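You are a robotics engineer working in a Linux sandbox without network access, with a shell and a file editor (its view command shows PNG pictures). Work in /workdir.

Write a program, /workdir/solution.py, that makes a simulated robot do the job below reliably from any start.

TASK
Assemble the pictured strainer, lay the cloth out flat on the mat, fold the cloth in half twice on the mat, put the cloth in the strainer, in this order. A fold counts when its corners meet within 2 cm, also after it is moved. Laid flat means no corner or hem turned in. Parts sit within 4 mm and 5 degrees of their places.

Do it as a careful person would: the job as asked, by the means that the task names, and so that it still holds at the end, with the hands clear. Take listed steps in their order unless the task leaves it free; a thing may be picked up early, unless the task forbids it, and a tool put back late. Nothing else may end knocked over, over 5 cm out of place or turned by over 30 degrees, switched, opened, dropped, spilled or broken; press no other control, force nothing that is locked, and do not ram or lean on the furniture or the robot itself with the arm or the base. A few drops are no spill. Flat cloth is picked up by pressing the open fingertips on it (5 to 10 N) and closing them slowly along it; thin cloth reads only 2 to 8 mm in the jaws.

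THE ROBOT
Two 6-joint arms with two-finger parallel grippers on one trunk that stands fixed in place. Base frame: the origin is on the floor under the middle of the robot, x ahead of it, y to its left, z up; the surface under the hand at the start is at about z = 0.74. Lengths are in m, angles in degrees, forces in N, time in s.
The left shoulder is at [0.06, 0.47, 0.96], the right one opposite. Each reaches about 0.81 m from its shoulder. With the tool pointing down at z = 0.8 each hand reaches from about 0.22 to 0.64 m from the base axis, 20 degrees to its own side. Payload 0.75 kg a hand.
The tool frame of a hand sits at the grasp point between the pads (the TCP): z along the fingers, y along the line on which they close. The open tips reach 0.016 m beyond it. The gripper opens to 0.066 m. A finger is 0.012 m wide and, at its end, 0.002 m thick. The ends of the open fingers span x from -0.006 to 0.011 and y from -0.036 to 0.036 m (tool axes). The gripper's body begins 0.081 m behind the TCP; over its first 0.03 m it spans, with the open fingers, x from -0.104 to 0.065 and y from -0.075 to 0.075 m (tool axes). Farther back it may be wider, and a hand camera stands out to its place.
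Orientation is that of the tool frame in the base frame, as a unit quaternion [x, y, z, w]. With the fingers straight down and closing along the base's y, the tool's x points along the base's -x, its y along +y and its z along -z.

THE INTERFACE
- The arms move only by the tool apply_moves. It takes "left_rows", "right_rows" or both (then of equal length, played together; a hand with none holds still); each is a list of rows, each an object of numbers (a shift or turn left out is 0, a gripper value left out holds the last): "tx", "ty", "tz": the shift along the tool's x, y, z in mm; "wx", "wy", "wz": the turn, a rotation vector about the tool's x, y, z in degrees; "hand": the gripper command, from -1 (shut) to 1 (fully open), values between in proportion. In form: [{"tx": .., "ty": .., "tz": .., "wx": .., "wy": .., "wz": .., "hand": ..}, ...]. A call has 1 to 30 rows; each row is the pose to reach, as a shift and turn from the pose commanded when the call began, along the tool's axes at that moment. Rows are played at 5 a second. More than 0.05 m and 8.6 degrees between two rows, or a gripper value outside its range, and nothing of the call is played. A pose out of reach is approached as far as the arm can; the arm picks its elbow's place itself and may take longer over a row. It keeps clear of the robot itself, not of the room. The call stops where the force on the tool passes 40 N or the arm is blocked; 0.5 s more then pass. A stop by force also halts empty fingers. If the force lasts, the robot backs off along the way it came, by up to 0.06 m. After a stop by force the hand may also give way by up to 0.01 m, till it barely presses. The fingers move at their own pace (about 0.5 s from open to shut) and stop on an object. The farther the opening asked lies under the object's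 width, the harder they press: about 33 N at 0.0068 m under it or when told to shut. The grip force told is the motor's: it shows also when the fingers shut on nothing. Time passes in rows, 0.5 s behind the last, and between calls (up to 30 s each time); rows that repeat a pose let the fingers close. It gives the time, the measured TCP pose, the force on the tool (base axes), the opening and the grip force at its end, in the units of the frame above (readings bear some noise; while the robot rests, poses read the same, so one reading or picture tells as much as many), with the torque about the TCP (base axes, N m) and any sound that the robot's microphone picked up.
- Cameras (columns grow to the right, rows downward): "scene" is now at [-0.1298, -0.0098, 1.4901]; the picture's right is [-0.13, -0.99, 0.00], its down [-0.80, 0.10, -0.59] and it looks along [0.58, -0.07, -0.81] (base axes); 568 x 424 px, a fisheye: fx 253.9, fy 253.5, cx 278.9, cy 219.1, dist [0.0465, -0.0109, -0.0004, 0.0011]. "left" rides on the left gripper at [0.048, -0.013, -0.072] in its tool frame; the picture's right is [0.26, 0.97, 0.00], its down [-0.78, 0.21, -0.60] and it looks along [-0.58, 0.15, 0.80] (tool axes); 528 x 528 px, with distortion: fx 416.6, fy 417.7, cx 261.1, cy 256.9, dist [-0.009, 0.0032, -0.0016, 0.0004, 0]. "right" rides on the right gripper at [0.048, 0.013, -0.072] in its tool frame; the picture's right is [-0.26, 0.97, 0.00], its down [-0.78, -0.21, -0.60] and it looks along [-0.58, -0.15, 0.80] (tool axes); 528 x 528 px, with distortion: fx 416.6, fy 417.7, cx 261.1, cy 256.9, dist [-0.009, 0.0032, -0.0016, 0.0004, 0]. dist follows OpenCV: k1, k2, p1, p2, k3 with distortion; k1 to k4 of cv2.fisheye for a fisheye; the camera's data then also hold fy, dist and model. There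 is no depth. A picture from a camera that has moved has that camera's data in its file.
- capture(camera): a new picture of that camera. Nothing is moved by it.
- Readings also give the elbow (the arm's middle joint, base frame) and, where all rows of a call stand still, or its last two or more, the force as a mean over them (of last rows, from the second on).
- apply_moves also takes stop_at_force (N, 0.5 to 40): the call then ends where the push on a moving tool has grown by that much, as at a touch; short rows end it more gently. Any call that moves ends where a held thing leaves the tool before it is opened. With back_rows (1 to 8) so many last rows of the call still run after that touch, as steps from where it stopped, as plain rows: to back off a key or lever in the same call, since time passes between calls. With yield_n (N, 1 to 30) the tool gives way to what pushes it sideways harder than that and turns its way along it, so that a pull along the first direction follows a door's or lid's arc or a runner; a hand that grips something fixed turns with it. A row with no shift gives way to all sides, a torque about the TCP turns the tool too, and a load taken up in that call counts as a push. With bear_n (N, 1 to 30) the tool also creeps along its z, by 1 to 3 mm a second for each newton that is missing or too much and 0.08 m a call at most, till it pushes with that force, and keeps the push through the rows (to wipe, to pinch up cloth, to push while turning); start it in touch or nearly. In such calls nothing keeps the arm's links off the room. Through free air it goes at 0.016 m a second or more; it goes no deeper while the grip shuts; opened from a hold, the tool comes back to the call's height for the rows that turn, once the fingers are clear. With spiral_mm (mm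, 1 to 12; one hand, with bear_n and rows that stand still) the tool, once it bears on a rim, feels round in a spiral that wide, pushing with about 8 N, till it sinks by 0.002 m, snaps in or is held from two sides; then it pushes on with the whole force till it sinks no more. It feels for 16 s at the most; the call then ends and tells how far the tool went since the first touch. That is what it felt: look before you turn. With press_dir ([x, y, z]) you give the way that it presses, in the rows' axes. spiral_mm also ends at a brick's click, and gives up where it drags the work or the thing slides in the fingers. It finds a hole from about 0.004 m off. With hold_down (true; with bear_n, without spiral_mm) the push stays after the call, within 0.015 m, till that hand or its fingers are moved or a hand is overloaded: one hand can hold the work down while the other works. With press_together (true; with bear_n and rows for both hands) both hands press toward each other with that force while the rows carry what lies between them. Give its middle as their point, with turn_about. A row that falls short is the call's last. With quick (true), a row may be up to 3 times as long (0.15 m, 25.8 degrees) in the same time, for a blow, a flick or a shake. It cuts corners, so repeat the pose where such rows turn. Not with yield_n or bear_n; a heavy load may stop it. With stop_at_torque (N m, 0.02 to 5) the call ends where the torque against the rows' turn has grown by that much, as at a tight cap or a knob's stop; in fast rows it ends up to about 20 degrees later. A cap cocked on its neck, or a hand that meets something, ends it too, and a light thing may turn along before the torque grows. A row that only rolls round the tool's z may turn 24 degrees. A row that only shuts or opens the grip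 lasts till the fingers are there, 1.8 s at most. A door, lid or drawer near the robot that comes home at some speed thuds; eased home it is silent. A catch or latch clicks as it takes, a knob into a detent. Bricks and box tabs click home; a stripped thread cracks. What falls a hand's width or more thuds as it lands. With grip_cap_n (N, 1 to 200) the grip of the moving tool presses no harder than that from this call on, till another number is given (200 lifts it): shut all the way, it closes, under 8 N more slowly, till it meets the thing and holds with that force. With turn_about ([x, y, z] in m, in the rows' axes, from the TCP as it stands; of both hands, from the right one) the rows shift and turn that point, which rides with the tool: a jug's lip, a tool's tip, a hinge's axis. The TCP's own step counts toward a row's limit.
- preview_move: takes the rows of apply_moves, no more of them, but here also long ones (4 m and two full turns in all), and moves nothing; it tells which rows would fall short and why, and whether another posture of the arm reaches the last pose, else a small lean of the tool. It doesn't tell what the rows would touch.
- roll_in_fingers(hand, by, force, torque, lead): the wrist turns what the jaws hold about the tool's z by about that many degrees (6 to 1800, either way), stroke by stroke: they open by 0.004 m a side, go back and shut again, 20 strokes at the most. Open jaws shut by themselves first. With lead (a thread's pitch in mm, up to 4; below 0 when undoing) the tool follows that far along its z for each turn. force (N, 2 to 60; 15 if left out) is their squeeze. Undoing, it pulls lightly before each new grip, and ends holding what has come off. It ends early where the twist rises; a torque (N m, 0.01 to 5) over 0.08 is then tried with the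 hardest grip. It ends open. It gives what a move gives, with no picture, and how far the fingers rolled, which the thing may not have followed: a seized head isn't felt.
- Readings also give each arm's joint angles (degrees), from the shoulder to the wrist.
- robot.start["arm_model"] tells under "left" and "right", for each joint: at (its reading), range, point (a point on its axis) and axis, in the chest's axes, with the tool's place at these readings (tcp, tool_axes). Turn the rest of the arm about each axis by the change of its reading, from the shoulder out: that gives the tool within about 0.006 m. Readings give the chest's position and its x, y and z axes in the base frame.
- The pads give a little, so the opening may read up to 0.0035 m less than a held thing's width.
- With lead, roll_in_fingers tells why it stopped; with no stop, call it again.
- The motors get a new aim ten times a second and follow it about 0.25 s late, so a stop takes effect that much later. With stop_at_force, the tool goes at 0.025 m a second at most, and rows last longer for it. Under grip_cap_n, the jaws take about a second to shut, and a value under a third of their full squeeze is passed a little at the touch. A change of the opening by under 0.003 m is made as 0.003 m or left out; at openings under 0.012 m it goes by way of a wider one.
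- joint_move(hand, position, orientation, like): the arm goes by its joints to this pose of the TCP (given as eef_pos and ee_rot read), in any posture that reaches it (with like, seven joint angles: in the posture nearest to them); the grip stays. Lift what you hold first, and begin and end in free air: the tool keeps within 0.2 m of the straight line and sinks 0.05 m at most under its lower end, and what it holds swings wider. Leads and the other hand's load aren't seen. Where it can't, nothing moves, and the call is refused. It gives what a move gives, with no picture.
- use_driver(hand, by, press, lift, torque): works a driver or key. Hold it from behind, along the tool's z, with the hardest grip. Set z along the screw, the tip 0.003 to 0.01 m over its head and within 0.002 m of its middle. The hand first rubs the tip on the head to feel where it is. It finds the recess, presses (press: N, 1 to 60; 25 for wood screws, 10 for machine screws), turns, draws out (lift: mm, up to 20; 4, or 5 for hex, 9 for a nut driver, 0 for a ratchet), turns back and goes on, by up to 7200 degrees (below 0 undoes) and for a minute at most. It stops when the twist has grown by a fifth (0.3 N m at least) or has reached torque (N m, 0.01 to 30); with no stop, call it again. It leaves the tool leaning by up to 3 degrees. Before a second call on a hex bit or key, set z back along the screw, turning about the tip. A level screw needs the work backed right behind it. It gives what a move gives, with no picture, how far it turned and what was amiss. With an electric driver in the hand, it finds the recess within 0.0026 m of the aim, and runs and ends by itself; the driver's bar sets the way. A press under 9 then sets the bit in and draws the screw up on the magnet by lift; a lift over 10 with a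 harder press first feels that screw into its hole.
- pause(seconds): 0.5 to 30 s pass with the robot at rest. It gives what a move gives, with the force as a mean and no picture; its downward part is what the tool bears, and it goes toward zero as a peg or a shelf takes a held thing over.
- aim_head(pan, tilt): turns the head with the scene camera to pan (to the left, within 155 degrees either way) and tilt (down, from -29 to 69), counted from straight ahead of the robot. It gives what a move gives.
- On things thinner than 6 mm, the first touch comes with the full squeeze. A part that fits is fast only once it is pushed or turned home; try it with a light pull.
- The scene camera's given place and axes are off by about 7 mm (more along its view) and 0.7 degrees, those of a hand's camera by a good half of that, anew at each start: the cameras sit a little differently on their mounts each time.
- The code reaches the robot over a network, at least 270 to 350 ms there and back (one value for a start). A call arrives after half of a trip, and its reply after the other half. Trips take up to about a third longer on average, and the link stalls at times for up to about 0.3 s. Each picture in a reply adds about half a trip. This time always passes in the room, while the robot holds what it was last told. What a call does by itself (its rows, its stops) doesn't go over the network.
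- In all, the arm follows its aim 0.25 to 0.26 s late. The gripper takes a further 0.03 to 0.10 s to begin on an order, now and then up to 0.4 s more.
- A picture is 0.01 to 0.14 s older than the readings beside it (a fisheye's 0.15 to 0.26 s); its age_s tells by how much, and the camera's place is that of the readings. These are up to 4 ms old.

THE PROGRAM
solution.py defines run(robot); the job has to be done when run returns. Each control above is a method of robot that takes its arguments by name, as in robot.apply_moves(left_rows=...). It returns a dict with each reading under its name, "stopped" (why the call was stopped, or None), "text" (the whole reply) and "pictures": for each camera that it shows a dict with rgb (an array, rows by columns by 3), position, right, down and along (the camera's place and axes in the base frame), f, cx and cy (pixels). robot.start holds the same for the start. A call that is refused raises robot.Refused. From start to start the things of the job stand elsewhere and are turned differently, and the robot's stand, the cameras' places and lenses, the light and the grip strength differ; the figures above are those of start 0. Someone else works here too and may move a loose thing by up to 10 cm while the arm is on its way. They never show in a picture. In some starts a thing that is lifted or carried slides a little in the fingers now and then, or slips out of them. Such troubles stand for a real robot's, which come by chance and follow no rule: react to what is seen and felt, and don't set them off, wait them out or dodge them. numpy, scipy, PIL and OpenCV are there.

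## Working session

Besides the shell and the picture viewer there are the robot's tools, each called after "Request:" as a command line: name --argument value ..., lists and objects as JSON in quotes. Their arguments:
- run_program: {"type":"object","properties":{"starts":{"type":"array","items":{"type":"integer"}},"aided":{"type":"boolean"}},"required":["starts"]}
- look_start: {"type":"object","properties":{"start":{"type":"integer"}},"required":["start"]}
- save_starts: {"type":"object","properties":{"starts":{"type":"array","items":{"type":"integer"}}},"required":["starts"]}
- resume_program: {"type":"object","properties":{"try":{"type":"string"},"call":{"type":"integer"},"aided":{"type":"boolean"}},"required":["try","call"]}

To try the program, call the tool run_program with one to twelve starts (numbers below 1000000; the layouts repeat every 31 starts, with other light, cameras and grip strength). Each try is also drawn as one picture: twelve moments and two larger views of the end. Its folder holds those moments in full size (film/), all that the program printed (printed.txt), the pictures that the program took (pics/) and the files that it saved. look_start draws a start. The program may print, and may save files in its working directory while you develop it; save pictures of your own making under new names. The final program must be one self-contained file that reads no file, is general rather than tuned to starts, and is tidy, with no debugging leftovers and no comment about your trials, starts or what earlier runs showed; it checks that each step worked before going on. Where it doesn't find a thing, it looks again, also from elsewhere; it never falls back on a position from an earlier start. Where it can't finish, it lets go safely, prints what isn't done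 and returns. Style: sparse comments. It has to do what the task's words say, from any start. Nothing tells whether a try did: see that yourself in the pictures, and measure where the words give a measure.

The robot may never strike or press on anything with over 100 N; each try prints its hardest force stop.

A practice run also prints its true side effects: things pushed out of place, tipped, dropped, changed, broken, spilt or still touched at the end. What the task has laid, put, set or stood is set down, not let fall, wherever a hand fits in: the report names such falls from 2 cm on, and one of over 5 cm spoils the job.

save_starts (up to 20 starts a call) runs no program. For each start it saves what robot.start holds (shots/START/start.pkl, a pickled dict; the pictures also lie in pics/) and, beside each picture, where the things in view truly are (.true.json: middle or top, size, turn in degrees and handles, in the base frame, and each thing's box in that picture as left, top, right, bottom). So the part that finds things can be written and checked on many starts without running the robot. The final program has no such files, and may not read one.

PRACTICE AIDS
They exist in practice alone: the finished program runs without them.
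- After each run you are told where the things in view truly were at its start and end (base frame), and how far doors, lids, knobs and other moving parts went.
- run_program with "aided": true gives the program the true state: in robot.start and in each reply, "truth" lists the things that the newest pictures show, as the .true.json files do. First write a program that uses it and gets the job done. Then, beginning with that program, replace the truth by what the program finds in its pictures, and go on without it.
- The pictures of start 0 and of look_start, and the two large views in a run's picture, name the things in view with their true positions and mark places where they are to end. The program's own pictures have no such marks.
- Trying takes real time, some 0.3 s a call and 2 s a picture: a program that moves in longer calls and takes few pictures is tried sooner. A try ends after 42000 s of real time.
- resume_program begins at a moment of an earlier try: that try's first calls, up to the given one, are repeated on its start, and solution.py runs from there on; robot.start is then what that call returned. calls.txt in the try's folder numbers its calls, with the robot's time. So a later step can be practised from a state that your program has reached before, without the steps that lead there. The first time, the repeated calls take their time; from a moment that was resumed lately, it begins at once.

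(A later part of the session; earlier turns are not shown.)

```bash
cd /workdir && cat src/60_cloth_vision.py src/85_dbg.py exp/e8.py; cat exp/r4.py; cat rr.sh; cat build.py
```

```text
# ---------------------------------------------------------------- seeing the cloth

SIDE = 0.27
STRIPE = 0.035
Corner = collections.namedtuple('Corner', 'place inward angle doubt index')


def stripes(view):
    return ramp(view.red, 0.2, 0.5) * ramp(view.blue, -0.36, -0.26) * ~view.dark


def linen(view):
    """How much each pixel looks like the cloth. Paper is told from it by being a little bluer."""
    pale = ramp(view.blue, -0.34, -0.25) * ramp(view.red, -0.07, -0.01) * ramp(view.blue, 0.03, -0.02) * ~view.dark
    plain = (pale > 0.9) & (view.red < 0.1)
    striped = plain & (blur(stripes(view), 3) > 0.02)
    if striped.sum() < 30:
        return pale
    paper = plain & (blur((view.blue - np.median(view.blue[striped]) - 0.036) * plain, 2.5) > 0)
    paper = cv2.morphologyEx(np.uint8(paper), cv2.MORPH_OPEN, disc(2))
    count, labels, stats, _ = cv2.connectedComponentsWithStats(paper)
    sheets = np.isin(labels, np.flatnonzero(stats[:, cv2.CC_STAT_AREA] > 500)) & (paper > 0)
    return pale * (1 - cv2.dilate(np.uint8(sheets), disc(3)))


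def cloth_places(view):
    """Where the scene camera shows bright, faintly striped patches on the table, the likeliest first."""
    plan = Plan([0.51, 0, TABLE + 0.015], 0.28, 0.67, 0.003)
    pale, red, light, seen = plan.map(view, linen(view), view.red, view.light)
    patch = cv2.morphologyEx(np.uint8((pale > 0.5) & (light > np.median(light[seen]) + 0.1)), cv2.MORPH_OPEN, disc(3))
    count, labels, _, middles = cv2.connectedComponentsWithStats(patch)
    lines = ramp(red - cv2.morphologyEx(red, cv2.MORPH_OPEN, disc(3)), 0.03, 0.1) * cv2.erode(patch, disc(2))
    weights = np.bincount(labels.ravel(), lines.ravel(), count)
    return [plan.place(middles[i, ::-1]) for i in np.argsort(-weights)[:2] if weights[i] > 3]


def line_through(points):
    """A point on the line that fits the points, and its direction."""
    line = cv2.fitLine(np.float32(points[:, :2] * 1000), cv2.DIST_HUBER, 2, 0.01, 0.001).ravel().astype(float)
    return at(line[2:] / 1000, points[0, 2]), at(line[:2], 0)


def crossing(a, b):
    return a[0] + a[1] * np.linalg.lstsq(np.c_[a[1], -b[1]], b[0] - a[0], rcond=None)[0][0]


class Sight:
    """The cloth's footprint as the views show it."""

    def __init__(self, views, centre, half=0.3, step=0.001):
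        self.views = views
        for view in views:
            hands = cv2.morphologyEx(np.uint8(view.dark), cv2.MORPH_OPEN, disc(6))
            view.hidden = view.hidden | (cv2.dilate(hands, disc(8)) > 0)
        self.plan = plan = Plan(centre + UP * 0.001, half, half, step)
        mask = (blur(hull(plan, views, linen), 1) > 0.5).astype(np.uint8)
        mask = cv2.morphologyEx(cv2.morphologyEx(mask, cv2.MORPH_OPEN, disc(0.002 / step)), cv2.MORPH_CLOSE, disc(0.003 / step))
        self.maps = [plan.map(view, stripes(view), view.light) for view in views]
        self.red, seen = np.max([(red * seen, seen) for red, _, seen in self.maps], 0)
        count, labels = cv2.connectedComponents(mask)
        weights = np.bincount(labels.ravel(), self.red.ravel() * mask.ravel(), count)
        mask = np.uint8((labels == np.argmax(weights)) & (mask > 0))
        contours = cv2.findContours(mask, cv2.RETR_EXTERNAL, cv2.CHAIN_APPROX_NONE)[0]
        self.mask = cv2.drawContours(mask, contours, -1, 1, -1) > 0
        self.outline = plan.place(contours[0][:, 0, ::-1]) if contours else np.zeros((0, 3))
        self.points = plan.points[self.mask]
        self.area = self.mask.sum() * (step / SIDE) ** 2
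        self.found = self.area > 0.06 and weights.max() * step ** 2 > 5e-5
        self.middle = (self.points.min(0) + self.points.max(0)) / 2 if self.found else centre
        self.seen = cv2.erode(np.uint8(seen), disc(3), borderValue=0)
        self.whole = self.found and plan.read(self.seen, self.outline).mean() > 0.995
        dbg_sight(self)  # DBG

    def inward(self, p, radius=0.03):
        near = self.points[norm(self.points[:, :2] - p[:2]) < radius]
        return unit(at(near.mean(0) - p, 0))

    def gap(self, p):
        return norm(self.outline[:, :2] - p[:2]).min()

    def walk(self, start, steps):
        return self.outline[(start + np.asarray(steps)) % len(self.outline)]

    def shading(self, p):
        """How unevenly the cloth round p is lit: little where it lies flat."""
        near = (norm(self.plan.points[..., :2] - p[:2]) < 0.022) & (cv2.erode(np.uint8(self.mask), disc(1)) > 0)
        samples = [light[near & seen & (red < 0.05)] for red, light, seen in self.maps]
        return np.mean([sample.std() for sample in samples if len(sample) > 40] or [0.1])

    def unlike_corner(self, place, inward):
        """How poorly the stripes near place match those of the cloth's corners, which have one beside either hem."""
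        along = np.arange(0.006, 0.034, 0.002)[:, None]
        misfits = []
        for u, v in itertools.permutations([spin(45) @ inward, spin(-45) @ inward]):
            stripe = max(self.plan.read(self.red, place + u * along + v * (gap + slope * (along - 0.006))).mean()
                         - abs(gap - STRIPE) / 0.04 - 0.7 * abs(slope)
                         for gap in STRIPE + np.linspace(-0.01, 0.01, 11) for slope in np.linspace(-0.3, 0.3, 7))
            margin = self.plan.read(self.red, place + u * along + v * np.arange(0.003, 0.022, 0.002)[:, None, None]).mean()
            misfits.append(1.8 * (1 - max(stripe, 0)) + 15 * min(margin, 0.1))
        return min(misfits)

    def corners(self):
        """The convex corners of the outline, those most like a corner of flat cloth first."""
        out, reach = self.outline, 22
        back, ahead = unit(np.roll(out, reach, 0) - out), unit(np.roll(out, -reach, 0) - out)
        sharpness = np.where(self.plan.read(self.mask, out + unit(back + ahead) * 0.006) > 0.5, (back * ahead).sum(1), -1)
        found = []
        for i in np.flatnonzero((sharpness >= maximum_filter1d(sharpness, 2 * reach, mode='wrap')) & (sharpness > -0.7)):
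            legs = [self.walk(i, way * np.arange(6, 34)) for way in (1, -1)]
            lines = [line_through(leg) for leg in legs]
            ways = [way * np.sign(way @ (leg[-1] - leg[0])) for (_, way), leg in zip(lines, legs)]
            angle, place = np.degrees(np.arccos(np.clip(ways[0] @ ways[1], -1, 1))), crossing(*lines)
            blunt, inward = min(self.gap(place), 0.015), unit(ways[0] + ways[1])
            place = place if blunt < 0.005 else out[i]
            doubt = (max(angle - 90, 0) / 29 + blunt / 0.03 + min(self.shading(out[i]), 0.1) / 0.042 + self.unlike_corner(place, inward)
                     + 3 * (self.plan.read(self.seen, place[None])[0] < 0.5))
            found.append(Corner(place, inward, angle, doubt, i))
        return sorted(found, key=lambda corner: corner.doubt)

    def legs(self, corner):
        """The points up to which the outline runs straight from the corner, both ways."""
        for way in (1, -1):
            walk = self.walk(corner.index, way * np.arange(130))
            bows = [np.abs(np.cross(walk[:n] - corner.place, unit(walk[n] - corner.place))[:, 2]).max() for n in range(20, 130)]
            yield walk[19 + np.argmax(np.r_[bows, 1] > 0.005)]

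    def off_hem(self, a, b):
        """How far the outline between two corners is from being a straight edge as long as the cloth's side."""
        count = wrap(b.index - a.index, len(self.outline))
        edge = self.walk(a.index, np.arange(abs(count) + 1, dtype=int) * int(np.sign(count)))
        bow = np.abs(np.cross(edge - a.place, unit(b.place - a.place))[:, 2]).max()
        return abs(norm(b.place - a.place) - SIDE) + bow

    def pairs(self):
        """Pairs of corners that may be neighbouring corners of the cloth, with their doubts, the likeliest first."""
        found = [(a.doubt + b.doubt + min(self.off_hem(a, b) / 0.02, 2), a, b) for a, b in itertools.combinations(self.corners, 2)
                 if 0.14 < norm(a.place - b.place) < SIDE + 0.025]
        return sorted(found, key=lambda pair: pair[0])

    def quad(self):
        """The crossings of four straight lines along the outline: near left, near right, far right and far left."""
        box = np.array([at(p, self.plan.z) for p in cv2.boxPoints(cv2.minAreaRect(np.float32(self.outline[:, :2])))])
        for band in (0.03, 0.012, 0.008):
            lines = []
            for a, b in zip(box, np.roll(box, -1, 0)):
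                along, across = ((self.outline - a) @ np.c_[unit(b - a), np.cross(unit(b - a), UP)]).T
                near = self.outline[(np.abs(across) < band) & (np.abs(along - norm(b - a) / 2) < 0.42 * norm(b - a))]
                lines.append(line_through(np.r_[near, [a, b]]))
            box = np.array([crossing(lines[i - 1], lines[i]) for i in range(4)])
        return np.array(sorted(box, key=lambda p: (heading(p - box.mean(0)) - 90) % 360))

    def rectangle(self):
        """The quad's corners as the outline has them, its side lengths, and how far the outline strays from it."""
        quad = self.quad()
        ends = list(zip(quad, np.roll(quad, -1, 0)))
        marks = np.concatenate([np.linspace(a, b, 60) for a, b in ends])
        distances = norm(marks[:, None, :2] - self.outline[None, :, :2])
        stray = max(distances.min(0).max(), distances.min(1).max())
        places = [corner.place for corner in self.corners]
        corners = np.array([min(places + [p], key=lambda q: norm(q - p) or 0.012) for p in quad])
        return corners, np.array([norm(b - a) for a, b in ends]), stray

# ---- debugging (development builds only)
import pickle, time, os, traceback, gc, ctypes
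LIBC = ctypes.CDLL(None); LIBC.mallopt(-3, 131072); LIBC.mallopt(-1, 131072); LIBC.mallopt(-8, 1)
DBG = dict(hems=0, limit=1e9, calls=[], notes=[], t=0.0, truth={}, n=0, pics=0, file=None, draw=os.environ.get('DRAW'))
np.set_printoptions(suppress=True, precision=4, linewidth=200)


def dbg(*a):
    if DBG['file'] is None:
        DBG['file'] = open(os.environ.get('DBGLOG', 'dbg.txt'), 'w')
    print(f"[{DBG['n']} {DBG['t']:.0f}s p{DBG['pics']}]", *[np.round(x, 4) if isinstance(x, (float, np.ndarray)) else x for x in a], file=DBG['file'], flush=True)


def note(tag, **k):
    DBG['notes'].append((tag, DBG['n'], k))


def dbg_view(view):
    view.index = DBG['pics']
    note('view', index=view.index, T=view.T, arm=view.arm.name if view.arm else None, cloth=DBG['truth'].get('cloth'))


def dbg_play(rig, paths, forces, last):
    if rig.stopped:
        dbg('STOPPED', rig.stopped)
    for arm in paths:
        if last:
            note('play', arm=arm.name, goal=arm.goal, q=arm.q, aim=arm.aim, way=arm.way, bias=arm.bias, n=len(paths[arm]), force=(forces or {}).get(arm), T=arm.tool(), G=arm.tool(arm.goal), width=arm.width)


def dbg_fit(pairs, T, seen, agree):
    if DBG['draw']:
        ims = {}
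        for (shape, view), e in zip(pairs, seen):
            k = 3 if view.fisheye else 1.5
            if view not in ims:
                ims[view] = cv2.resize(np.ascontiguousarray(view.raw[..., ::-1]), None, fx=k, fy=k, interpolation=cv2.INTER_CUBIC)
            for pts, col in ((shape.outline(view, T)[1], (255, 0, 0)), (e[1], (0, 0, 255))):
                for u in pts:
                    cv2.circle(ims[view], tuple(int(x) for x in np.clip(((u + .5) * k - .5) * 8, -9999, 99999)), 9, col, -1, cv2.LINE_AA, 3)
        DBG['fits'] = DBG.get('fits', 0) + 1
        for view, im in ims.items():
            cv2.putText(im, f'{agree:.2f}', (5, 40), 0, 0.8, (0, 255, 255), 2)
            cv2.imwrite(f"{DBG['draw']}/fit_{DBG['fits']:03d}_{view.index:03d}.png", im)


def mm(d):
    return np.round(np.asarray(d) * ([1000] * 3 + [57.3] * 3)[:np.shape(d)[-1]], 1)


def dbg_image(name, im):
    if DBG['draw']:
        cv2.imwrite(f"{DBG['draw']}/{name}_{DBG['pics']:03d}.png", im)


def truth(name):
    return DBG['truth'].get(name)


class Recorder:
    def __init__(s, robot):
        s.robot, s.start, s.Refused = robot, robot.start, robot.Refused
        s.keep(robot.start)

    def keep(s, r):
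        DBG['t'] = r.get('time_s', DBG['t'])
        names = {t['name'] for t in r.get('truth') or []}
        for n in names:
            DBG['truth'][n] = [t for t in r['truth'] if t['name'] == n]

    def __getattr__(s, name):
        def call(**k):
            try:
                r = getattr(s.robot, name)(**k)
            except s.Refused as e:
                DBG['calls'].append((name, k, str(e))); dbg('REFUSED', name, e)
                raise
            if name == 'capture':
                gc.collect(); LIBC.malloc_trim(0)
            DBG['n'] += 1; DBG["pics"] += len(r.get("pictures", {})); s.keep(r)
            DBG['calls'].append((name, k, {a: (b if a != 'pictures' else {c: {x: y for x, y in p.items() if x != 'rgb'} for c, p in b.items()}) for a, b in r.items()}))
            if 'sound' in r['text'] or 'heard' in r['text']:
                dbg('SOUND', [l for l in r['text'].split('\n') if 'sound' in l or 'heard' in l])
            return r
        return call


def recorded(fn):
    def run(robot):
        t0 = time.process_time()
        try:
            fn(Recorder(robot))
        except BaseException:
            dbg(traceback.format_exc())
            raise
        finally:
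            dbg('cpu', time.process_time() - t0)
            if not os.environ.get('DBGLOG'):
                pickle.dump((robot.start, DBG['calls'], DBG['notes']), open('log.pkl', 'wb'))
    return run



def last_force(arm):
    return [c for c in DBG['calls'] if not isinstance(c[2], str)][-1][2].get(arm.name + '_ft_force')


def dbg_sight(s):
    note('sight', views=[v.index for v in s.views], centre=s.plan.points[s.plan.shape[0] // 2, s.plan.shape[1] // 2], cloth=DBG['truth'].get('cloth'))
    if DBG['draw']:
        ims = []
        for v in s.views:
            rgb, seen = s.plan.map(v, v.rgb)
            im = np.ascontiguousarray(np.uint8(np.clip(rgb * seen[..., None], 0, 255))[..., ::-1])
            c = np.round(s.plan.cell(s.outline)).astype(int)
            im[c[:, 0], c[:, 1]] = (255, 0, 0)
            ims.append(im[::-1, ::-1])
        cv2.imwrite(f"{DBG['draw']}/sight_{DBG['pics']:03d}.png", np.hstack(ims))


SIGS = {0: (.275, .09, 1.066), 1: (.363, .208, 1.044), 2: (.418, .251, .985), 3: (.281, .069, 1.068), 4: (.328, .13, .984), 5: (.343, .087, 1.006), 6: (.333, .12, 1.039), 7: (.328, .132, 1.026), 8: (.275, .091, 1.062), 9: (.324, .144, 1.061), 10: (.336, .111, 1.033), 11: (.355, .221, 1.027), 12: (.374, .239, .985), 13: (.322, .146, 1.0), 14: (.321, .15, 1.04), 15: (.261, .126, 1.073)}


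def which(robot):
    return min(SIGS, key=lambda s: norm(np.array(SIGS[s]) - robot.start['left_eef_pos']))


def true_corners(mat):
    c = np.array(truth('cloth')[0]['own_corners'])
    return apply(mat, c - truth('mat')[0]['top'])


def show(tag, mat):
    c = true_corners(mat)
    dbg(tag, 'open', truth('cloth')[0]['lies_open'], 'top', truth('cloth')[0]['top_z'], np.round((c - [0, mat[1, 3], MAT_TOP]) * 1000).astype(int).tolist(),
        'sides', np.round(norm(c - np.roll(c, -1, 0)) * 1000).astype(int))
    return c


def restore(robot):
    import zlib, base64
    states = pickle.loads(zlib.decompress(base64.b64decode(STATES)))
    st = states[min(states, key=lambda k: abs(k - robot.start['time_s']))] if robot.start['time_s'] else states[-1 - which(robot)]
    rig = Rig.__new__(Rig)
    rig.robot, rig.stopped, rig.holding = robot, None, []
    rig.left, rig.right = rig.arms = Arm.__new__(Arm), Arm.__new__(Arm)
    rig.scene_error, rig.scene_balance = st['scene']
    for arm, name in zip(rig.arms, ('left', 'right')):
        arm.lens = (np.array([417., 417.]), np.array([261., 257.]))
        arm.__dict__.update(st['arms'][name])
    rig.rest(0.5)
    for arm in rig.arms:
        arm.goal, arm.lost = arm.q, True
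    DBG['truth'] = {**st['truth'], **DBG['truth']}
    dbg('restored', st['start'])
    note('cal', mat=st['mat'], cams={a.name: (a.balance, a.fingers) for a in rig.arms} | {'scene': (rig.scene_balance, None)}, true_mat=np.array(truth('mat')[0]['top']))
    return rig, st['mat'], st['sieve']



def dbg_cloth(tag, work, pairs=None):
    if not truth('cloth'):
        return
    c = true_corners(work.mat)
    DBG['corners'] = c
    if pairs is None:
        return show(tag, work.mat)
    dbg(tag, 'open', truth('cloth')[0]['lies_open'], 'gaps', [(mm(c[a] - c[b]).round().astype(int).tolist(), int(round((c[a, 2] - MAT_TOP) * 1000))) for a, b in pairs],
        'most', int(1000 * norm(c[:, None] - c[None]).max()), mm(c - [0, work.mat[1, 3], MAT_TOP]).round().astype(int).tolist())


def dbg_ids(work, p, count=1):
    return np.argsort(norm(true_corners(work.mat)[:, :2] - p[:2]))[:count].tolist() if truth('cloth') else [0] * count


def dbg_off(work, p):
    return int(1000 * norm(true_corners(work.mat)[:, :2] - p[:2]).min()) if truth('cloth') else -1


def dbg_widths(work):
    return [round(arm.width * 1000, 1) for arm in work.rig.arms]


class Overtime(Exception):
    pass


def dbg_time():
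    if DBG['t'] > DBG['limit']:
        raise Overtime


def dbg_pairs(work, crease, closing):
    """Each corner on one side of the crease with the corner nearest to its mirror image."""
    if not truth('cloth'):
        return []
    c, n = true_corners(work.mat), toward(closing)
    side = (c - crease) @ n
    order = np.argsort(side)
    mirror = c - 2 * side[:, None] * n
    a, b = order[:2]; p, q = order[2:]
    return [(a, p), (b, q)] if norm(mirror[a] - c[p]) + norm(mirror[b] - c[q]) < norm(mirror[a] - c[q]) + norm(mirror[b] - c[p]) else [(a, q), (b, p)]


def dbg_flat(work):
    c = true_corners(work.mat)
    return truth('cloth')[0]['lies_open'] >= 0.94 and norm(c - np.roll(c, -1, 0)).min() > 0.244 and np.ptp(norm(c - np.roll(c, -1, 0))) < 0.025


def clear_sieve(rig, mat):
    work = Assembly(rig, mat)
    for _ in range(2):
        t = truth('strain sieve')[0]
        sieve = pose(at(apply(mat, np.array(t['top']) - truth('mat')[0]['top']), TABLE), spin(wrap(t['yaw'], 90)))
        held = work.take_sieve(rig.left, sieve, 180)
        if held is not None:
            place = pose([0.37, 0.545, TABLE], sieve[:3, :3])
            rig.move(rig.left, *(T @ inverse(held) for T in (shifted(sieve, UP * 0.01), shifted(place, UP * 0.01), place)), step=0.03)
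            work.let_go(rig.left, 0.026)
            return
        rig.look(rig.left)


def cloth_trials(robot, rig, mat, sieve, s, limit):
    work = Laundry(rig, mat, sieve)
    sight = None
    DBG.update(limit=limit, hems=s)

    def attempt(step, *a):
        if DBG['t'] > limit + 230:
            raise Overtime
        try:
            done = step(sight, *a)
        except Failed as e:
            dbg('TROUBLE', e); done = False
        if rig.holding:
            work.put_down()
        return done

    def report(tag, done, radius):
        sight = work.find(work.folded, radius if done else 0.19)
        q, sides, stray = sight.rectangle()
        dbg_cloth(tag, work, DBG['pairs'] or []); dbg('shape', done, sight.area, np.round(sides * 1000), stray)
        return sight

    for t in range(6):
        k = s + 5 * t
        VARIANT.update(variant(k))
        dbg('VARIANT', s, t, VARIANT)
        sight = work.spread(sight)
        dbg_cloth('FLAT', work)
        for n in range(4):
            quad = sight.quad()
            lengths = norm(quad[:2] - quad[2:])
            if n and abs(lengths[0] - lengths[1]) < 0.006:
                break
            for corners in np.argsort(-lengths)[1 if n else 0:]:
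                attempt(work.square_up, corners)
            sight = work.find(sight.middle)
            dbg_cloth('SQUARED', work); work.lies_flat(sight)
        done = attempt(work.fold_once)
        sight = report('FOLD1', done, 0.17)
        if done and sight.area < 0.62:
            done = attempt(work.fold_again)
            sight = report('FOLD2', done, 0.14)
            if done and sight.area < 0.36:
                for n in range(3):
                    c, quad = true_corners(mat), sight.quad()
                    if norm(c[:, None] - c[None]).max() > 0.06 or not done:
                        break
                    corner = (np.argmin(norm(quad - c.mean(0))) + 2) % 4
                    VARIANT.update(stow='tip', stow_opening=(0.055, 0.042, 0.066)[(k + n) % 3], way=45 * work.side)
                    dbg('STOW', VARIANT['stow'], VARIANT['stow_opening'], VARIANT['way'])
                    work.folded = at([0.4, mat[1, 3] + 0.04 * work.side], MAT_TOP)
                    done = attempt(work.stow, work.folded, corner)
                    sight = report('MOVED', done, 0.14)


def variant(k):
    return dict(margin=(0.008, 0.006, 0.01)[k % 3], two_release=('sweep', 'ahead')[k // 3 % 2])


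def run(robot):
    rig, mat, sieve = restore(robot)
    try:
        rig.take(robot.aim_head(pan=0, tilt=45))
        rig.park()
        clear_sieve(rig, mat)
        cloth_trials(robot, rig, mat, sieve, which(robot), LIMIT)
    except Overtime:
        dbg('OVERTIME')
    except Exception as e:
        dbg('FAILED', e, traceback.format_exc()); print('FAILED', e)


LIMIT = 380


def report(work, tag, done, radius):
    sight = work.find(work.folded, radius if done else 0.19)
    q, sides, stray = sight.rectangle()
    dbg_cloth(tag, work, DBG['pairs'] or []); dbg('shape', done, sight.area, np.round(sides * 1000), stray)
    return sight


def run(robot):
    rig, mat, sieve = restore(robot)
    work = Laundry(rig, mat, sieve)
    work.way = work.first_way = toward(180)
    VARIANT.update(OPTIONS)
    try:
        sight = work.find(at(true_corners(mat).mean(0) - [0.067, 0, 0], MAT_TOP), 0.17)
        sight = report(work, 'FOLD2', work.fold_again(sight), 0.14)
        if norm(DBG['corners'][:, None] - DBG['corners'][None]).max() < 0.035:
            report(work, 'MOVED', work.stow(sight, work.folded), 0.14)
    except Exception as e:
        dbg('FAILED', e, traceback.format_exc()); print('FAILED', e)
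#!/bin/bash
# rr.sh MAIN 'dict options' RUN:CALL...
printf '\n\nOPTIONS = dict(%s)\n' "$2" > /tmp/opt.py
m=$1; shift; shift
python3 build.py $m+/tmp/opt.py "$@"
"""build.py MAIN [final | RUN:CALL...]: concatenates src/ with the given main into solution.py; starts embed stored calibrations"""
import sys,glob,re,pickle,zlib,base64
main=sys.argv[1]; final=sys.argv[2:]==['final']
parts=[f for f in sorted(glob.glob('/workdir/src/[0-8]*.py')) if not(final and 'dbg' in f)]+main.split('+')
s=''.join(open(f).read() for f in parts)
if final: s=''.join(l for l in s.splitlines(True) if not l.rstrip().endswith('# DBG')); s=re.sub(r'\n{4,}','\n\n\n',s).rstrip()+'\n'
else:
    states={}
    for spec in sys.argv[2:]:
        if spec=='fresh':
            for g in glob.glob('/workdir/state/*.pkl'):
                st=pickle.load(open(g,'rb'))[1]; states[-1-st['start']]=dict(st,truth={'mat':st['truth']['mat']})
            continue
        run,call=spec.split(':'); t=[float(l.split()[1]) for l in open(f'/workdir/runs/{run}/calls.txt') if l.split()[0]==call][0]
        states[t]=pickle.load(open(f"/workdir/state/{re.search(r'start([0-9]+)',run)[1]}.pkl",'rb'))[1]
    s+='\n\nrun = recorded(run)\nSTATES = '+repr(base64.b64encode(zlib.compress(pickle.dumps(states))).decode())+'\n'
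open('/workdir/solution.py','w').write(s); compile(s,'solution.py','exec')
```

```bash
cd /workdir && ls runs | sed 's/_start.*//' | uniq -c | tr '\n' ';'; ls; for v in 019 020 022; do echo "== $v"; sed -n '/def fold_once/,/def stow/p' src_v$v/75_steps.py | head -70; done
```

```text
      1 002;      1 003;      4 004;      3 005;      2 006;      4 007;     12 008;     12 009;      1 010;      1 011;      1 012;      1 013;      1 014;      1 015;      1 016;     12 017;     12 018;     12 019;     12 020;     10 021;      1 022;     10 023;     10 024;     10 025;an1.py
an10.py
an11.py
an12.py
an13.py
an14.py
an15.py
an16.py
an17.py
an18.py
an19.py
an2.py
an20.py
an21.py
an22.py
an23.py
an24.py
an25.py
an26.py
an27.py
an28.py
an29.py
an3.py
an30.py
an31.py
an4.py
an5.py
an6.py
an7.py
an8.py
an9.py
ba.py
build.py
calls.py
cv1.py
draw
dry.py
dry2.py
dry3.py
dry4.py
dry5.py
ds.py
exp
fit1.py
fit2.py
geo.py
kin.py
mkset.py
mont.py
pics
pv.py
replay.py
rr.sh
runs
set
shots
show_truth.py
snap.py
solution.py
sp.py
src
src_v008
src_v009
src_v018
src_v019
src_v020
src_v022
src_v023
src_v024
start0
state
sumr.py
sv.py
t1.py
t2.py
t3.py
t4.py
t5.py
t6.py
t7.py
t8.py
t9.py
t_rails.py
v
x_base.py
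zc.py
== 019
    def fold_once(self, sight):
        quad = sight.rectangle()[0]
        middles = (quad + np.roll(quad, -1, 0)) / 2
        way = VARIANT['way']
        self.folded = self.strip_place(way)
        self.way = self.first_way = toward(way)
        return self.fold(self.fold_jobs(middles[[3, 1]], (0.025, 0.025), self.folded, self.way, opening=VARIANT['opening']), VARIANT['release'])

    def fold_again(self, sight):
        quad = sight.quad()
        middles = sorted((quad + np.roll(quad, -1, 0)) / 2, key=lambda p: norm(p - quad.mean(0)))[:2]
        ends = sorted(middles, key=lambda p: p @ self.way)
        self.folded = at([0.38, np.clip(-0.02, self.middle[1] - 0.09, self.middle[1] + 0.09)], MAT_TOP)
        insets = [(0.018, 0.018), (0.045, 0), (0.0675, 0)][VARIANT['two']]
        options = dict(opening=VARIANT['two_opening'], press=VARIANT['two_press'])
        ways = [toward(heading(ends[1] - ends[0]) + side) for side in (90, -90)]
        way = min(ways, key=lambda way: way @ [0.7, 1, 0])
        self.way = way
        return self.fold(self.fold_jobs(ends, insets, self.folded, way, **options), VARIANT['two_release'])

    # ------------------------------------------------------------ stowing

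    def stow(self, sight, style, place):
== 020
    def fold_once(self, sight):
        quad = sight.rectangle()[0]
        middles = (quad + np.roll(quad, -1, 0)) / 2
        y = self.middle[1]
        self.folded = at([0.43, y + np.clip(-y, -0.025, 0.025)], MAT_TOP)
        self.way = self.first_way = toward(180)
        return self.fold(self.fold_jobs(middles[[3, 1]], (0.025, 0.025), self.folded, self.way, opening=VARIANT['opening']), VARIANT['release'])

    def fold_again(self, sight):
        quad = sight.quad()
        middles = sorted((quad + np.roll(quad, -1, 0)) / 2, key=lambda p: norm(p - quad.mean(0)))[:2]
        ends = sorted(middles, key=lambda p: p @ self.way)
        self.folded = at([0.43, np.clip(-0.02, self.middle[1] - 0.09, self.middle[1] + 0.09)], MAT_TOP)
        insets = [(0.018, 0.018), (0.0675, 0), (0.018, 0.018)][VARIANT['two']]
        options = dict(opening=VARIANT['two_opening'], press=VARIANT['two_press'])
        self.way = toward(180 if VARIANT['two'] else -90)
        jobs = list(self.fold_jobs(ends, insets, self.folded, self.way, **options))
        if min(job[0] for job in jobs) == np.inf:
            self.way = toward(-90)
            jobs = self.fold_jobs(ends, insets, self.folded, self.way, **options)
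        return self.fold(jobs, VARIANT['two_release'])

    # ------------------------------------------------------------ stowing

    def stow(self, sight, style, place):
== 022
    def fold_once(self, sight):
        quad = sight.rectangle()[0]
        middles = (quad + np.roll(quad, -1, 0)) / 2
        y = self.middle[1]
        self.folded = at([0.39 if VARIANT['two'] else 0.43, y + np.clip(-y, -0.025, 0.025)], MAT_TOP)
        self.way = self.first_way = toward(180)
        return self.fold(self.fold_jobs(middles[[3, 1]], (0.025, 0.025), self.folded, self.way, opening=VARIANT['opening']), VARIANT['release'])

    def fold_again(self, sight):
        quad = sight.quad()
        middles = sorted((quad + np.roll(quad, -1, 0)) / 2, key=lambda p: norm(p - quad.mean(0)))[:2]
        ends = sorted(middles, key=lambda p: p @ self.way)
        self.folded = at([0.39 if VARIANT['two'] else 0.42, max(-0.03, self.middle[1] - 0.095)], MAT_TOP)
        options, self.way = dict(opening=VARIANT['two_opening'], press=VARIANT['two_press']), toward(90 * VARIANT['side'])
        jobs = [] if VARIANT['two'] else list(self.fold_jobs(ends, (0.018, 0.018), self.folded, self.way, VARIANT['bias'], **options))
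        if min([np.inf] + [job[0] for job in jobs]) == np.inf:
            arm = self.rig.left if VARIANT['side'] > 0 else self.rig.right
            jobs = self.fold_jobs(ends, (norm(ends[1] - ends[0]) / 2, 0), self.folded, self.way, VARIANT['bias'], [arm], **options)
        return self.fold(jobs, VARIANT['two_release'], 0.003)

    # ------------------------------------------------------------ stowing

    def stow(self, sight, place):
```

```bash
cd /workdir && for r in 014 015 016 017 018 019 020 021 022 023 024 025; do echo "== $r"; grep -h "FOLD[12] " runs/${r}_start*/dbg.txt 2>/dev/null | sed 's/\] \(FOLD.\) open/ \1/; s/most \([0-9]*\).*/most \1/' | cut -c1-130 | head -24; done; python3 -c "import mujoco" 2>&1 | tail -1
```

```text
== 014
== 015
== 016
== 017
== 018
[398 712s p86 FOLD1 0.5 gaps [([-19, -8, 5], 7), ([1, 9, 12], 13)] most 271
[416 780s p77 FOLD1 0.51 gaps [([15, 14, 7], 8), ([-7, 23, 10], 11)] most 284
[619 1200s p107 FOLD1 0.49 gaps [([-9, -12, 8], 9), ([11, -1, 17], 18)] most 267
[640 1239s p111 FOLD2 0.24 gaps [([126, 123, 6], 7), ([114, 124, -6], 7), ([17, 42, 25], 26), ([5, 43, 13], 26)] most 176
== 019
[568 1113s p109 FOLD1 0.51 gaps [([15, 28, -2], 8), ([-3, 34, -23], 1)] most 286
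[589 1165s p114 FOLD2 0.25 gaps [([11, 16, 10], 11), ([-7, -4, 30], 37)] most 44
[599 954s p106 FOLD1 0.93 gaps [([-263, -15, 4], 5), ([-237, -15, 1], 4)] most 373
[673 1136s p119 FOLD1 0.51 gaps [([25, -11, -14], 1), ([-3, -4, -8], 3)] most 278
[696 1203s p124 FOLD2 0.29 gaps [([49, -3, 13], 14), ([74, -25, 1], 2)] most 81
[425 839s p85 FOLD1 0.52 gaps [([-3, -13, 12], 21), ([-18, -12, 6], 7)] most 271
[437 864s p87 FOLD2 0.52 gaps [([-6, -271, -2], 7), ([15, -246, -20], 1)] most 271
[377 684s p74 FOLD1 0.5 gaps [([11, -28, -24], 3), ([4, -6, -9], 14)] most 274
[400 735s p81 FOLD2 0.27 gaps [([17, 34, 18], 19), ([5, 0, 10], 12)] most 42
[656 1176s p120 FOLD1 0.49 gaps [([3, -5, -9], 4), ([-6, 2, -7], 1)] most 276
[677 1234s p125 FOLD2 0.26 gaps [([-5, 11, 0], 2), ([0, 26, 6], 7)] most 26
[508 751s p99 FOLD1 0.51 gaps [([-5, 5, 2], 3), ([-5, 4, 6], 8)] most 281
[521 778s p101 FOLD2 0.51 gaps [([-6, -276, 1], 2), ([-6, -277, 5], 8)] most 281
== 020
[332 754s p64 FOLD1 0.98 gaps [] most 385
[338 775s p68 FOLD1 0.98 gaps [] most 385
[365 825s p72 FOLD1 0.97 gaps [([-263, 21, -1], 0), ([-262, 32, -10], 5)] most 383
[371 844s p76 FOLD1 0.97 gaps [] most 383
[401 898s p80 FOLD1 0.95 gaps [([-254, 32, -22], -21), ([-259, 43, -10], 5)] most 382
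== 021
[138 335s p21 FOLD1 0.53 gaps [([29, -18, -5], 1), ([-2, -22, 0], 2)] most 293
[157 376s p25 FOLD2 0.25 gaps [([-5, -24, 18], 21), ([-4, 5, 8], 13)] most 30
[104 243s p15 FOLD1 0.49 gaps [([-58, -5, -6], 1), ([-29, -3, 0], 1)] most 276
[122 284s p19 FOLD2 0.25 gaps [([-9, 11, 29], 30), ([12, 27, 7], 8)] most 43
[140 328s p21 FOLD1 0.49 gaps [([0, -1, -5], 1), ([-4, 0, -1], 2)] most 274
[163 379s p26 FOLD2 0.24 gaps [([-2, 31, 11], 13), ([4, 53, 13], 14)] most 54
[96 202s p16 FOLD1 0.52 gaps [([-1, 8, -2], 1), ([-5, 9, -3], 2)] most 279
[114 238s p20 FOLD2 0.25 gaps [([-53, 86, 0], 1), ([50, 91, -1], 3)] most 190
[87 166s p16 FOLD1 0.52 gaps [([-2, 2, -1], 2), ([-3, 2, -1], 1)] most 274
[110 212s p21 FOLD2 0.24 gaps [([8, 62, 0], 1), ([1, 67, 0], 1)] most 74
== 022
[24 214s p6 FOLD2 0.26 gaps [([14, 8, 4], 6), ([5, 11, -1], 3)] most 16
== 023
[180 385s p25 FOLD1 0.5 gaps [([0, 3, -10], 8), ([-1, -2, -5], 1)] most 274
[199 427s p29 FOLD2 0.26 gaps [([-6, 1, 15], 17), ([-22, -18, 23], 24)] most 36
[102 227s p17 FOLD1 0.5 gaps [([-8, -22, -17], 1), ([-14, -15, 9], 13)] most 290
[121 270s p21 FOLD2 0.27 gaps [([-6, -11, 9], 10), ([11, 24, 20], 22)] most 33
[175 350s p23 FOLD1 0.5 gaps [([1, -2, -6], 1), ([0, 2, -2], 1)] most 276
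[197 391s p29 FOLD2 0.25 gaps [([-6, -177, 2], 3), ([27, 1, 10], 14)] most 177
[201 426s p26 FOLD1 0.49 gaps [([14, -7, -1], 22), ([-6, -28, 10], 13)] most 274
[227 480s p30 FOLD2 0.26 gaps [([16, -7, 23], 27), ([6, 39, 8], 10)] most 40
[123 270s p18 FOLD1 0.51 gaps [([7, -24, -16], 1), ([-10, -21, -5], 1)] most 295
[149 321s p22 FOLD2 0.27 gaps [([5, 6, 9], 10), ([-5, 28, 8], 20)] most 45
[159 388s p20 FOLD1 0.52 gaps [([0, -3, -3], 7), ([0, -5, -1], 12)] most 277
[178 428s p24 FOLD2 0.27 gaps [([6, 15, 21], 23), ([-6, 27, 16], 17)] most 34
[93 192s p14 FOLD1 0.52 gaps [([2, 10, 5], 8), ([13, 17, 4], 7)] most 280
[111 229s p18 FOLD2 0.27 gaps [([-8, -1, 11], 12), ([-10, 25, 9], 10)] most 28
[163 363s p25 FOLD1 0.51 gaps [([4, -7, -2], 7), ([-1, -5, -1], 1)] most 280
[182 402s p29 FOLD2 0.25 gaps [([-18, -37, 0], 1), ([-79, -81, 16], 17)] most 141
[129 290s p19 FOLD1 0.52 gaps [([-2, 4, 0], 1), ([-1, 0, -3], 1)] most 275
[147 327s p23 FOLD2 0.27 gaps [([-57, -76, 10], 11), ([80, -51, -6], 1)] most 139
== 024
[102 217s p15 FOLD1 0.51 gaps [([0, -12, 0], 1), ([16, -12, 0], 1)] most 283
[127 282s p18 FOLD2 0.26 gaps [([5, 18, -3], 1), ([-17, -4, 0], 3)] most 24
[147 307s p24 FOLD1 0.52 gaps [([1, 5, -2], 1), ([0, 6, 0], 9)] most 278
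[171 362s p27 FOLD2 0.32 gaps [([42, -82, -4], 7), ([-68, 73, -1], 0)] most 114
[120 245s p18 FOLD1 0.52 gaps [([0, -3, -12], 4), ([-1, -6, -8], 4)] most 277
[145 307s p21 FOLD2 0.33 gaps [([-11, -26, -5], 1), ([3, -17, -9], 2)] most 104
[94 195s p12 FOLD1 0.52 gaps [([-1, -10, -2], 1), ([1, -7, -5], 7)] most 280
[120 254s p15 FOLD2 0.33 gaps [([-69, 124, -14], -1), ([28, -87, 0], 12)] most 142
[137 291s p17 FOLD1 0.52 gaps [([-1, -3, 0], 1), ([1, -1, -1], 5)] most 278
[164 362s p20 FOLD2 0.3 gaps [([-27, 8, -4], 1), ([16, -25, -3], 1)] most 51
[227 495s p23 FOLD1 0.52 gaps [([14, 16, 0], 1), ([-8, 13, -9], 1)] most 287
[247 543s p26 FOLD2 0.26 gaps [([-5, 18, -4], 1), ([-19, 7, 5], 8)] most 41
[181 422s p21 FOLD1 0.51 gaps [([0, 0, -2], 1), ([-10, -2, 9], 12)] most 271
[201 472s p24 FOLD2 0.29 gaps [([-42, -52, 2], 5), ([35, 75, -12], 1)] most 83
[135 288s p16 FOLD1 0.5 gaps [([2, -9, -1], 1), ([17, -23, -5], 5)] most 276
[154 341s p19 FOLD2 0.27 gaps [([14, 7, -1], 2), ([-37, -18, 0], 1)] most 41
[122 255s p18 FOLD1 0.51 gaps [([1, 7, -10], 1), ([0, 6, -5], 1)] most 281
[143 305s p21 FOLD2 0.27 gaps [([-2, 11, 0], 3), ([5, 3, -6], 1)] most 27
== 025
[200 454s p27 FOLD1 0.5 gaps [([-6, 4, -16], 1), ([-3, 0, -4], 1)] most 273
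[219 496s p30 FOLD2 0.29 gaps [([0, -4, 1], 2), ([-5, -5, 4], 5)] most 73
[158 346s p20 FOLD1 0.51 gaps [([-3, 3, -5], 1), ([-1, 5, -2], 1)] most 279
[177 392s p23 FOLD2 0.31 gaps [([-3, -2, 1], 6), ([-6, -15, -7], 4)] most 77
[148 306s p20 FOLD1 0.58 gaps [([-27, -4, 1], 5), ([-38, -14, -12], 1)] most 280
[168 354s p23 FOLD2 0.29 gaps [([-5, 4, -6], 1), ([-3, 8, -7], 1)] most 36
[188 446s p27 FOLD1 0.52 gaps [([-1, -15, -2], 1), ([-19, -22, 4], 9)] most 290
[215 513s p30 FOLD2 0.27 gaps [([-11, -12, 4], 7), ([1, -20, 1], 6)] most 41
[153 326s p20 FOLD1 0.53 gaps [([-1, 4, -1], 1), ([-4, 11, -13], 1)] most 281
[173 376s p23 FOLD2 0.3 gaps [([42, -60, 6], 6), ([-46, 70, -11], 3)] most 85
[141 322s p16 FOLD1 0.51 gaps [([-3, -5, -9], 6), ([-1, -2, -7], 1)] most 278
[162 368s p19 FOLD2 0.3 gaps [([-2, -1, 7], 8), ([-3, -6, 11], 14)] most 73
[176 382s p23 FOLD1 0.5 gaps [([3, 9, -4], 1), ([-3, 5, -7], 1)] most 280
[197 428s p26 FOLD2 0.3 gaps [([31, 43, 9], 10), ([-37, -58, -5], -1)] most 71
```

```bash
cd /workdir && ls -la exp | head -40; for r in 010 011 012 013 014 015 016; do d=$(ls -d runs/${r}_*); echo "== $d"; ls $d | tr '\n' ' '; echo; tail -n 6 $d/dbg.txt 2>/dev/null | cut -c1-220; done; sed -n '/folding/,$p' src_v018/75_steps.py | head -80
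```

```text
total 68
drwxr-xr-x  2 agent agent 4096 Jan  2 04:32 .
drwxr-xr-x 20 agent agent 4096 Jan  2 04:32 ..
-rw-r--r--  1 agent agent 4075 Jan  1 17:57 common.py
-rw-r--r--  1 agent agent 1330 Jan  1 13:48 e1.py
-rw-r--r--  1 agent agent  208 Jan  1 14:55 e2.py
-rw-r--r--  1 agent agent 9117 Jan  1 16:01 e3.py
-rw-r--r--  1 agent agent 2424 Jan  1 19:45 e4.py
-rw-r--r--  1 agent agent 2653 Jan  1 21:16 e5.py
-rw-r--r--  1 agent agent 2737 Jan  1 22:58 e6.py
-rw-r--r--  1 agent agent 3049 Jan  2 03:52 e7.py
-rw-r--r--  1 agent agent 3339 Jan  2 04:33 e8.py
-rw-r--r--  1 agent agent  215 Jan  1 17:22 r1.py
-rw-r--r--  1 agent agent  321 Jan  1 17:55 r2.py
-rw-r--r--  1 agent agent 1513 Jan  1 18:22 r3.py
-rw-r--r--  1 agent agent  839 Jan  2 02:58 r4.py
== runs/010_start6
calls.txt dbg.txt film film.png log.pkl pics printed.txt solution.py 
[14 530s p2] pinched [('left', 0.0016, array([1. , 0.6, 1.6]), [0.1, 1.0, 14.3]), ('right', 0.002, array([3.1, 0.7, 1. ]), [0.2, -1.3, 8.8])]
[16 533s p3] lifted open 0.13 top 0.907 [[411, 168, 13], [435, 167, 58], [400, -97, 24], [394, -107, 27]] sides [ 51 268  12 276]
[20 541s p4] laid open 0.5 top 0.765 [[445, 169, 7], [406, 168, 3], [433, -99, 10], [428, -108, 5]] sides [ 39 269  11 278]
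[26 553s p6] folded once open 0.5 top 0.765 [[452, 165, 6], [413, 166, 3], [433, -99, 11], [428, -108, 5]] sides [ 39 267  12 274]
[26 553s p6] quad [[313, 175], [295, -100], [433, -108], [451, 164]] [276 138 273 138] area 0.524
[26 553s p6] cpu 0.9277
== runs/011_start4
calls.txt dbg.txt film film.png log.pkl pics printed.txt solution.py 
[16 506s p3] lifted open 0.15 top 0.904 [[407, 113, 24], [404, 107, 38], [413, -168, 26], [459, -141, 43]] sides [ 16 275  55 260]
[20 514s p4] laid open 0.48 top 0.767 [[434, 105, 1], [403, 100, 1], [426, -176, 5], [413, -168, 10]] sides [ 31 277  16 274]
[24 526s p4] STOPPED stopped in row 16 (right hand): the arm was blocked (hand on the other arm); the commanded pose is now the measured one
[26 526s p6] folded once open 0.49 top 0.77 [[434, 105, 1], [403, 100, 2], [426, -176, 5], [415, -168, 10]] sides [ 31 277  14 274]
[26 526s p6] quad [[300, 100], [301, -173], [427, -175], [442, 103]] [274 126 279 143] area 0.509
[26 526s p6] cpu 0.9649
== runs/012_start6
calls.txt dbg.txt film film.png log.pkl pics printed.txt solution.py 
                     ~~~~~~~~~~^^^^^^^^^^^^^^
  File "solution.py", line 464, in lines
    raise Failed(f'the {arm.name} arm does not reach its way')
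<run_path>.Failed: the left arm does not reach its way

[14 527s p4] cpu 0.7688
== runs/013_start6
calls.txt dbg.txt film film.png log.pkl pics printed.txt solution.py 
[15 532s p4] end [('left', 0.0015, array([-1. , -0.3,  0.4]), array([ 0.6341, -0.1526, -0.7581])), ('right', 0.0016, array([1.3, 0.4, 1.3]), array([ 0.0013,  0.0034, -1.    ]))]
[17 532s p6] carried open 0.48 [([30.2, -19.7, 9.0], 15), ([22.9, 11.3, 8.0], 9)] [[292, 170, 6], [322, 150, 15], [307, -95, 9], [284, -106, 1]]
[20 534s p8] opened open 0.48 [([44.2, -18.5, 16.0], 20), ([30.9, 5.4, 23.0], 25)] [[289, 169, 4], [333, 150, 20], [315, -101, 25], [284, -106, 2]]
[27 547s p10] folded once open 0.51 [([14.2, -13.8, 18.0], 20), ([-14.1, 9.8, 1.0], -1)] [[307, 199, 2], [321, 185, 20], [254, -65, -1], [268, -75, -2]]
[27 547s p10] quad [[311, 206], [250, -73], [391, -93], [441, 170]] [286 143 267 136] area 0.534
[27 547s p10] cpu 1.3725
== runs/014_start4
calls.txt dbg.txt film film.png log.pkl pics printed.txt solution.py 
[16 507s p4] end [('left', 0.0015, array([-1.3,  0.3,  0.4]), array([ 0.6881,  0.0618, -0.723 ])), ('right', 0.0, array([-0.7, -0. ,  0.5]), array([-0.0224, -0.0647, -0.9977]))]
[18 507s p6] carried open 0.53 [([17.0, -6.1, 5.0], 10), ([183.6, 83.7, 6.0], 9)] [[309, 105, 10], [292, 111, 5], [304, -164, 3], [488, -80, 9]]
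[21 509s p8] opened open 0.54 [([11.9, -12.1, 9.0], 10), ([185.6, 81.7, 5.0], 8)] [[301, 99, 10], [289, 111, 1], [304, -164, 3], [490, -82, 8]]
[28 521s p10] folded once open 0.55 [([9.9, -21.1, 6.0], 7), ([202.0, -5.4, 5.0], 8)] [[364, 177, 7], [354, 198, 1], [255, -63, 3], [457, -68, 8]]
[28 521s p10] quad [[354, 195], [253, -58], [444, -97], [497, 144]] [272 195 247 152] area 0.581
[28 521s p10] cpu 1.9412
== runs/015_start6
cal.pkl calls.txt dbg.txt film film.png log.pkl pics previews.pkl printed.txt solution.py 
[16 534s p4] end [('left', 0.0, array([-0.2, -0.8,  1. ]), array([ 0.    , -0.0707, -0.9975])), ('right', 0.0019, array([ 0.5, -0.3,  0.9]), array([-0.0004,  0.0031, -1.    ]))]
[18 534s p6] carried open 0.6 [([224.8, -152.4, 0.0], 1), ([21.9, 9.3, 7.0], 8)] [[301, 172, 1], [526, 20, 1], [306, -97, 8], [284, -106, 1]]
[21 536s p8] opened open 0.6 [([225.8, -152.4, 0.0], 1), ([30.9, 9.4, 7.0], 8)] [[301, 172, 1], [527, 20, 1], [315, -97, 8], [284, -106, 1]]
[26 548s p10] folded once open 0.6 [([223.8, -154.4, 0.0], 1), ([16.0, -1.8, 18.0], 19)] [[302, 173, 1], [526, 19, 1], [298, -106, 19], [282, -104, 1]]
[26 548s p10] quad [[294, 182], [280, -103], [515, -112], [513, 76]] [286 235 188 243] area 0.621
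[147 553s p10] cpu 2.3256
== runs/016_start4
cal.pkl calls.txt dbg.txt film film.png log.pkl pics previews.pkl printed.txt solution.py 
[17 508s p4] end [('left', 0.0015, array([0.1, 1.5, 0.6]), array([-0.0981, -0.1731, -0.98  ])), ('right', 0.0004, array([0.5, 0.6, 0.9]), array([ 0.0362, -0.0585, -0.9976]))]
[19 508s p6] carried open 0.62 [([29.0, 6.8, 2.0], 7), ([213.9, 135.5, 7.0], 10)] [[309, 111, 7], [280, 104, 5], [298, -172, 3], [512, -36, 10]]
[22 510s p8] opened open 0.63 [([24.0, -2.2, 10.0], 14), ([213.9, 135.5, 7.0], 10)] [[303, 102, 14], [279, 104, 4], [298, -172, 3], [512, -36, 10]]
[27 522s p10] folded once open 0.63 [([24.0, -2.2, 10.0], 14), ([213.9, 135.5, 7.0], 10)] [[303, 102, 14], [279, 104, 4], [298, -172, 3], [512, -36, 10]]
[27 522s p10] quad [[281, 102], [296, -175], [510, -116], [508, 128]] [278 221 244 228] area 0.652
[148 527s p10] cpu 2.8127
# ---------------------------------------------------------------- spreading, folding and stowing the cloth

VARIANT = dict(hem=10, hem_release=0, one=0, one_release=0, two=6, two_release=0, stow=0)  # DBG
RELEASES = [dict(opening=0.06, still=True), dict(opening=0.024, sweep=0.035), dict(opening=0.05, sweep=0.012, lift=0.01), dict(opening=0.02, sweep=0.03, lift=0.005)]  # DBG


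# How far along and inward the cloth is held (mm), the closing's angle from inward, opening, slide and scoop.
STYLES = [(20, 20, 45, 22, 11, 0), (20, 20, 45, 22, 11, 3), (18, 18, 45, 30, 15, 4), (12, 25, 0, 22, 11, 2), (25, 12, 90, 22, 11, 2), (14, 14, 45, 24, 12, 4),
          (20, 20, 45, 36, 18, 6), (24, 24, 45, 44, 22, 5), (16, 16, 45, 30, 15, 9), (22, 22, 45, 26, 13, 3), (11, 26, 0, 22, 11, 0), (11, 34, 0, 30, 15, 0)]


def corner_pinch(corner, along, inward, style, deeper=0):
    """A pinch at a corner whose edges run along and inward, and how far along and inward it then holds the cloth."""
    inset, depth, angle, opening, slide, scoop = STYLES[style]
    depth += deeper
    closing = heading(inward * np.cos(np.radians(angle)) + along * np.sin(np.radians(angle)))
    return Pinch(corner + (along * inset + inward * depth) / 1000, closing, opening / 1000, slide / 1000, scoop, 45), inset / 1000, depth / 1000


def landing(end, way, length, drag):
    """A way for the fingertips that lays hanging cloth down so that it trails behind them."""
    s = np.linspace(0, 1, 8)[:, None]
    return list(end - way * (length + drag) * (1 - s) + UP * length * (1 - 0.25 * s - 0.75 * s ** 2.5))


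def part(routes, first, end=None):
    return {arm: route[first:end] for arm, route in routes.items()}


class Laundry(Handling):
    def __init__(self, rig, mat, sieve):
        super().__init__(rig, mat, sieve)
        # The flat cloth's place: on the mat, and as far as it allows in both arms' reach.
        self.place = self.middle + [-0.028, np.clip(-0.4 * self.middle[1], -0.032, 0.01), 0]

    def easy_turn(self, arm, point):
        """The turn about the vertical after which the wrist is in the middle of its range at point."""
        here = tips(arm.tool(arm.goal))
        yaw = heading(-upright(arm.tool(arm.goal))[1][:, 0])
        return arm.bearing(point) - arm.bearing(here) - wrap(yaw - arm.bearing(here))

    def let_go(self, way, style):
        options = dict(RELEASES[style])
        self.release(way * (not options.pop('still', False)), **options)

    # ------------------------------------------------------------ spreading

    def hang_by_corner(self, sight, skip):
        """Lift the cloth by a corner and draw it down leftward over the mat, so that the opposite corner trails."""
        rig = self.rig
        corners = sight.corners[skip:] + sight.corners[:skip]
        for arm, corner in itertools.product(rig.arms, corners):
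            pinches = {arm: Pinch(corner.place + corner.inward * 0.015, heading(corner.inward) + 90, 0.042, slack=45)}
            cost, poses = self.choose(pinches)
            if cost < 8:
                break
        else:
            raise Failed('no corner of the cloth is in reach')
        dbg('CORNER', arm.name, corner.place, corner.doubt, 'off', dbg_off(self, corner.place), cost)  # DBG
        if not self.pinch(pinches, poses):
            return False
        start, p = np.array([0.42, min(self.middle[1], self.middle[1] / 2 + 0.005), 1.13]), self.held_at()[arm]
        if arm is rig.right:
            start, end = start - [0.06, 0.08, 0.04], at([0.34, 0.13], MAT_TOP + 0.02)
        else:
            end = at(start + [0, 0.36, 0], MAT_TOP + 0.02)
        inward = unit(at(start - p, 0))
        rising = [p + inward * 0.03 + UP * 0.11, at(p + inward * 0.11, 1.09), start]
        if not self.carry({arm: rising}, {arm: np.array([0, 0.6, 1]) * self.easy_turn(arm, start)}):
            return False
        rig.rest(1)
        return self.carry({arm: [start + [0, 0.02, -0.04], end]}, step=0.02) and arm is rig.left

    def open_out(self):
        """The right hand takes the hem near the trailing corner. Stretched and laid down, the cloth shows a whole hem."""
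        rig, held = self.rig, self.held_at()[self.rig.left]
        sight = self.look(held - [0, 0.29, 0], 0.15)
        dbg_cloth('kite', self)  # DBG
        if not sight.found:
            return False
```

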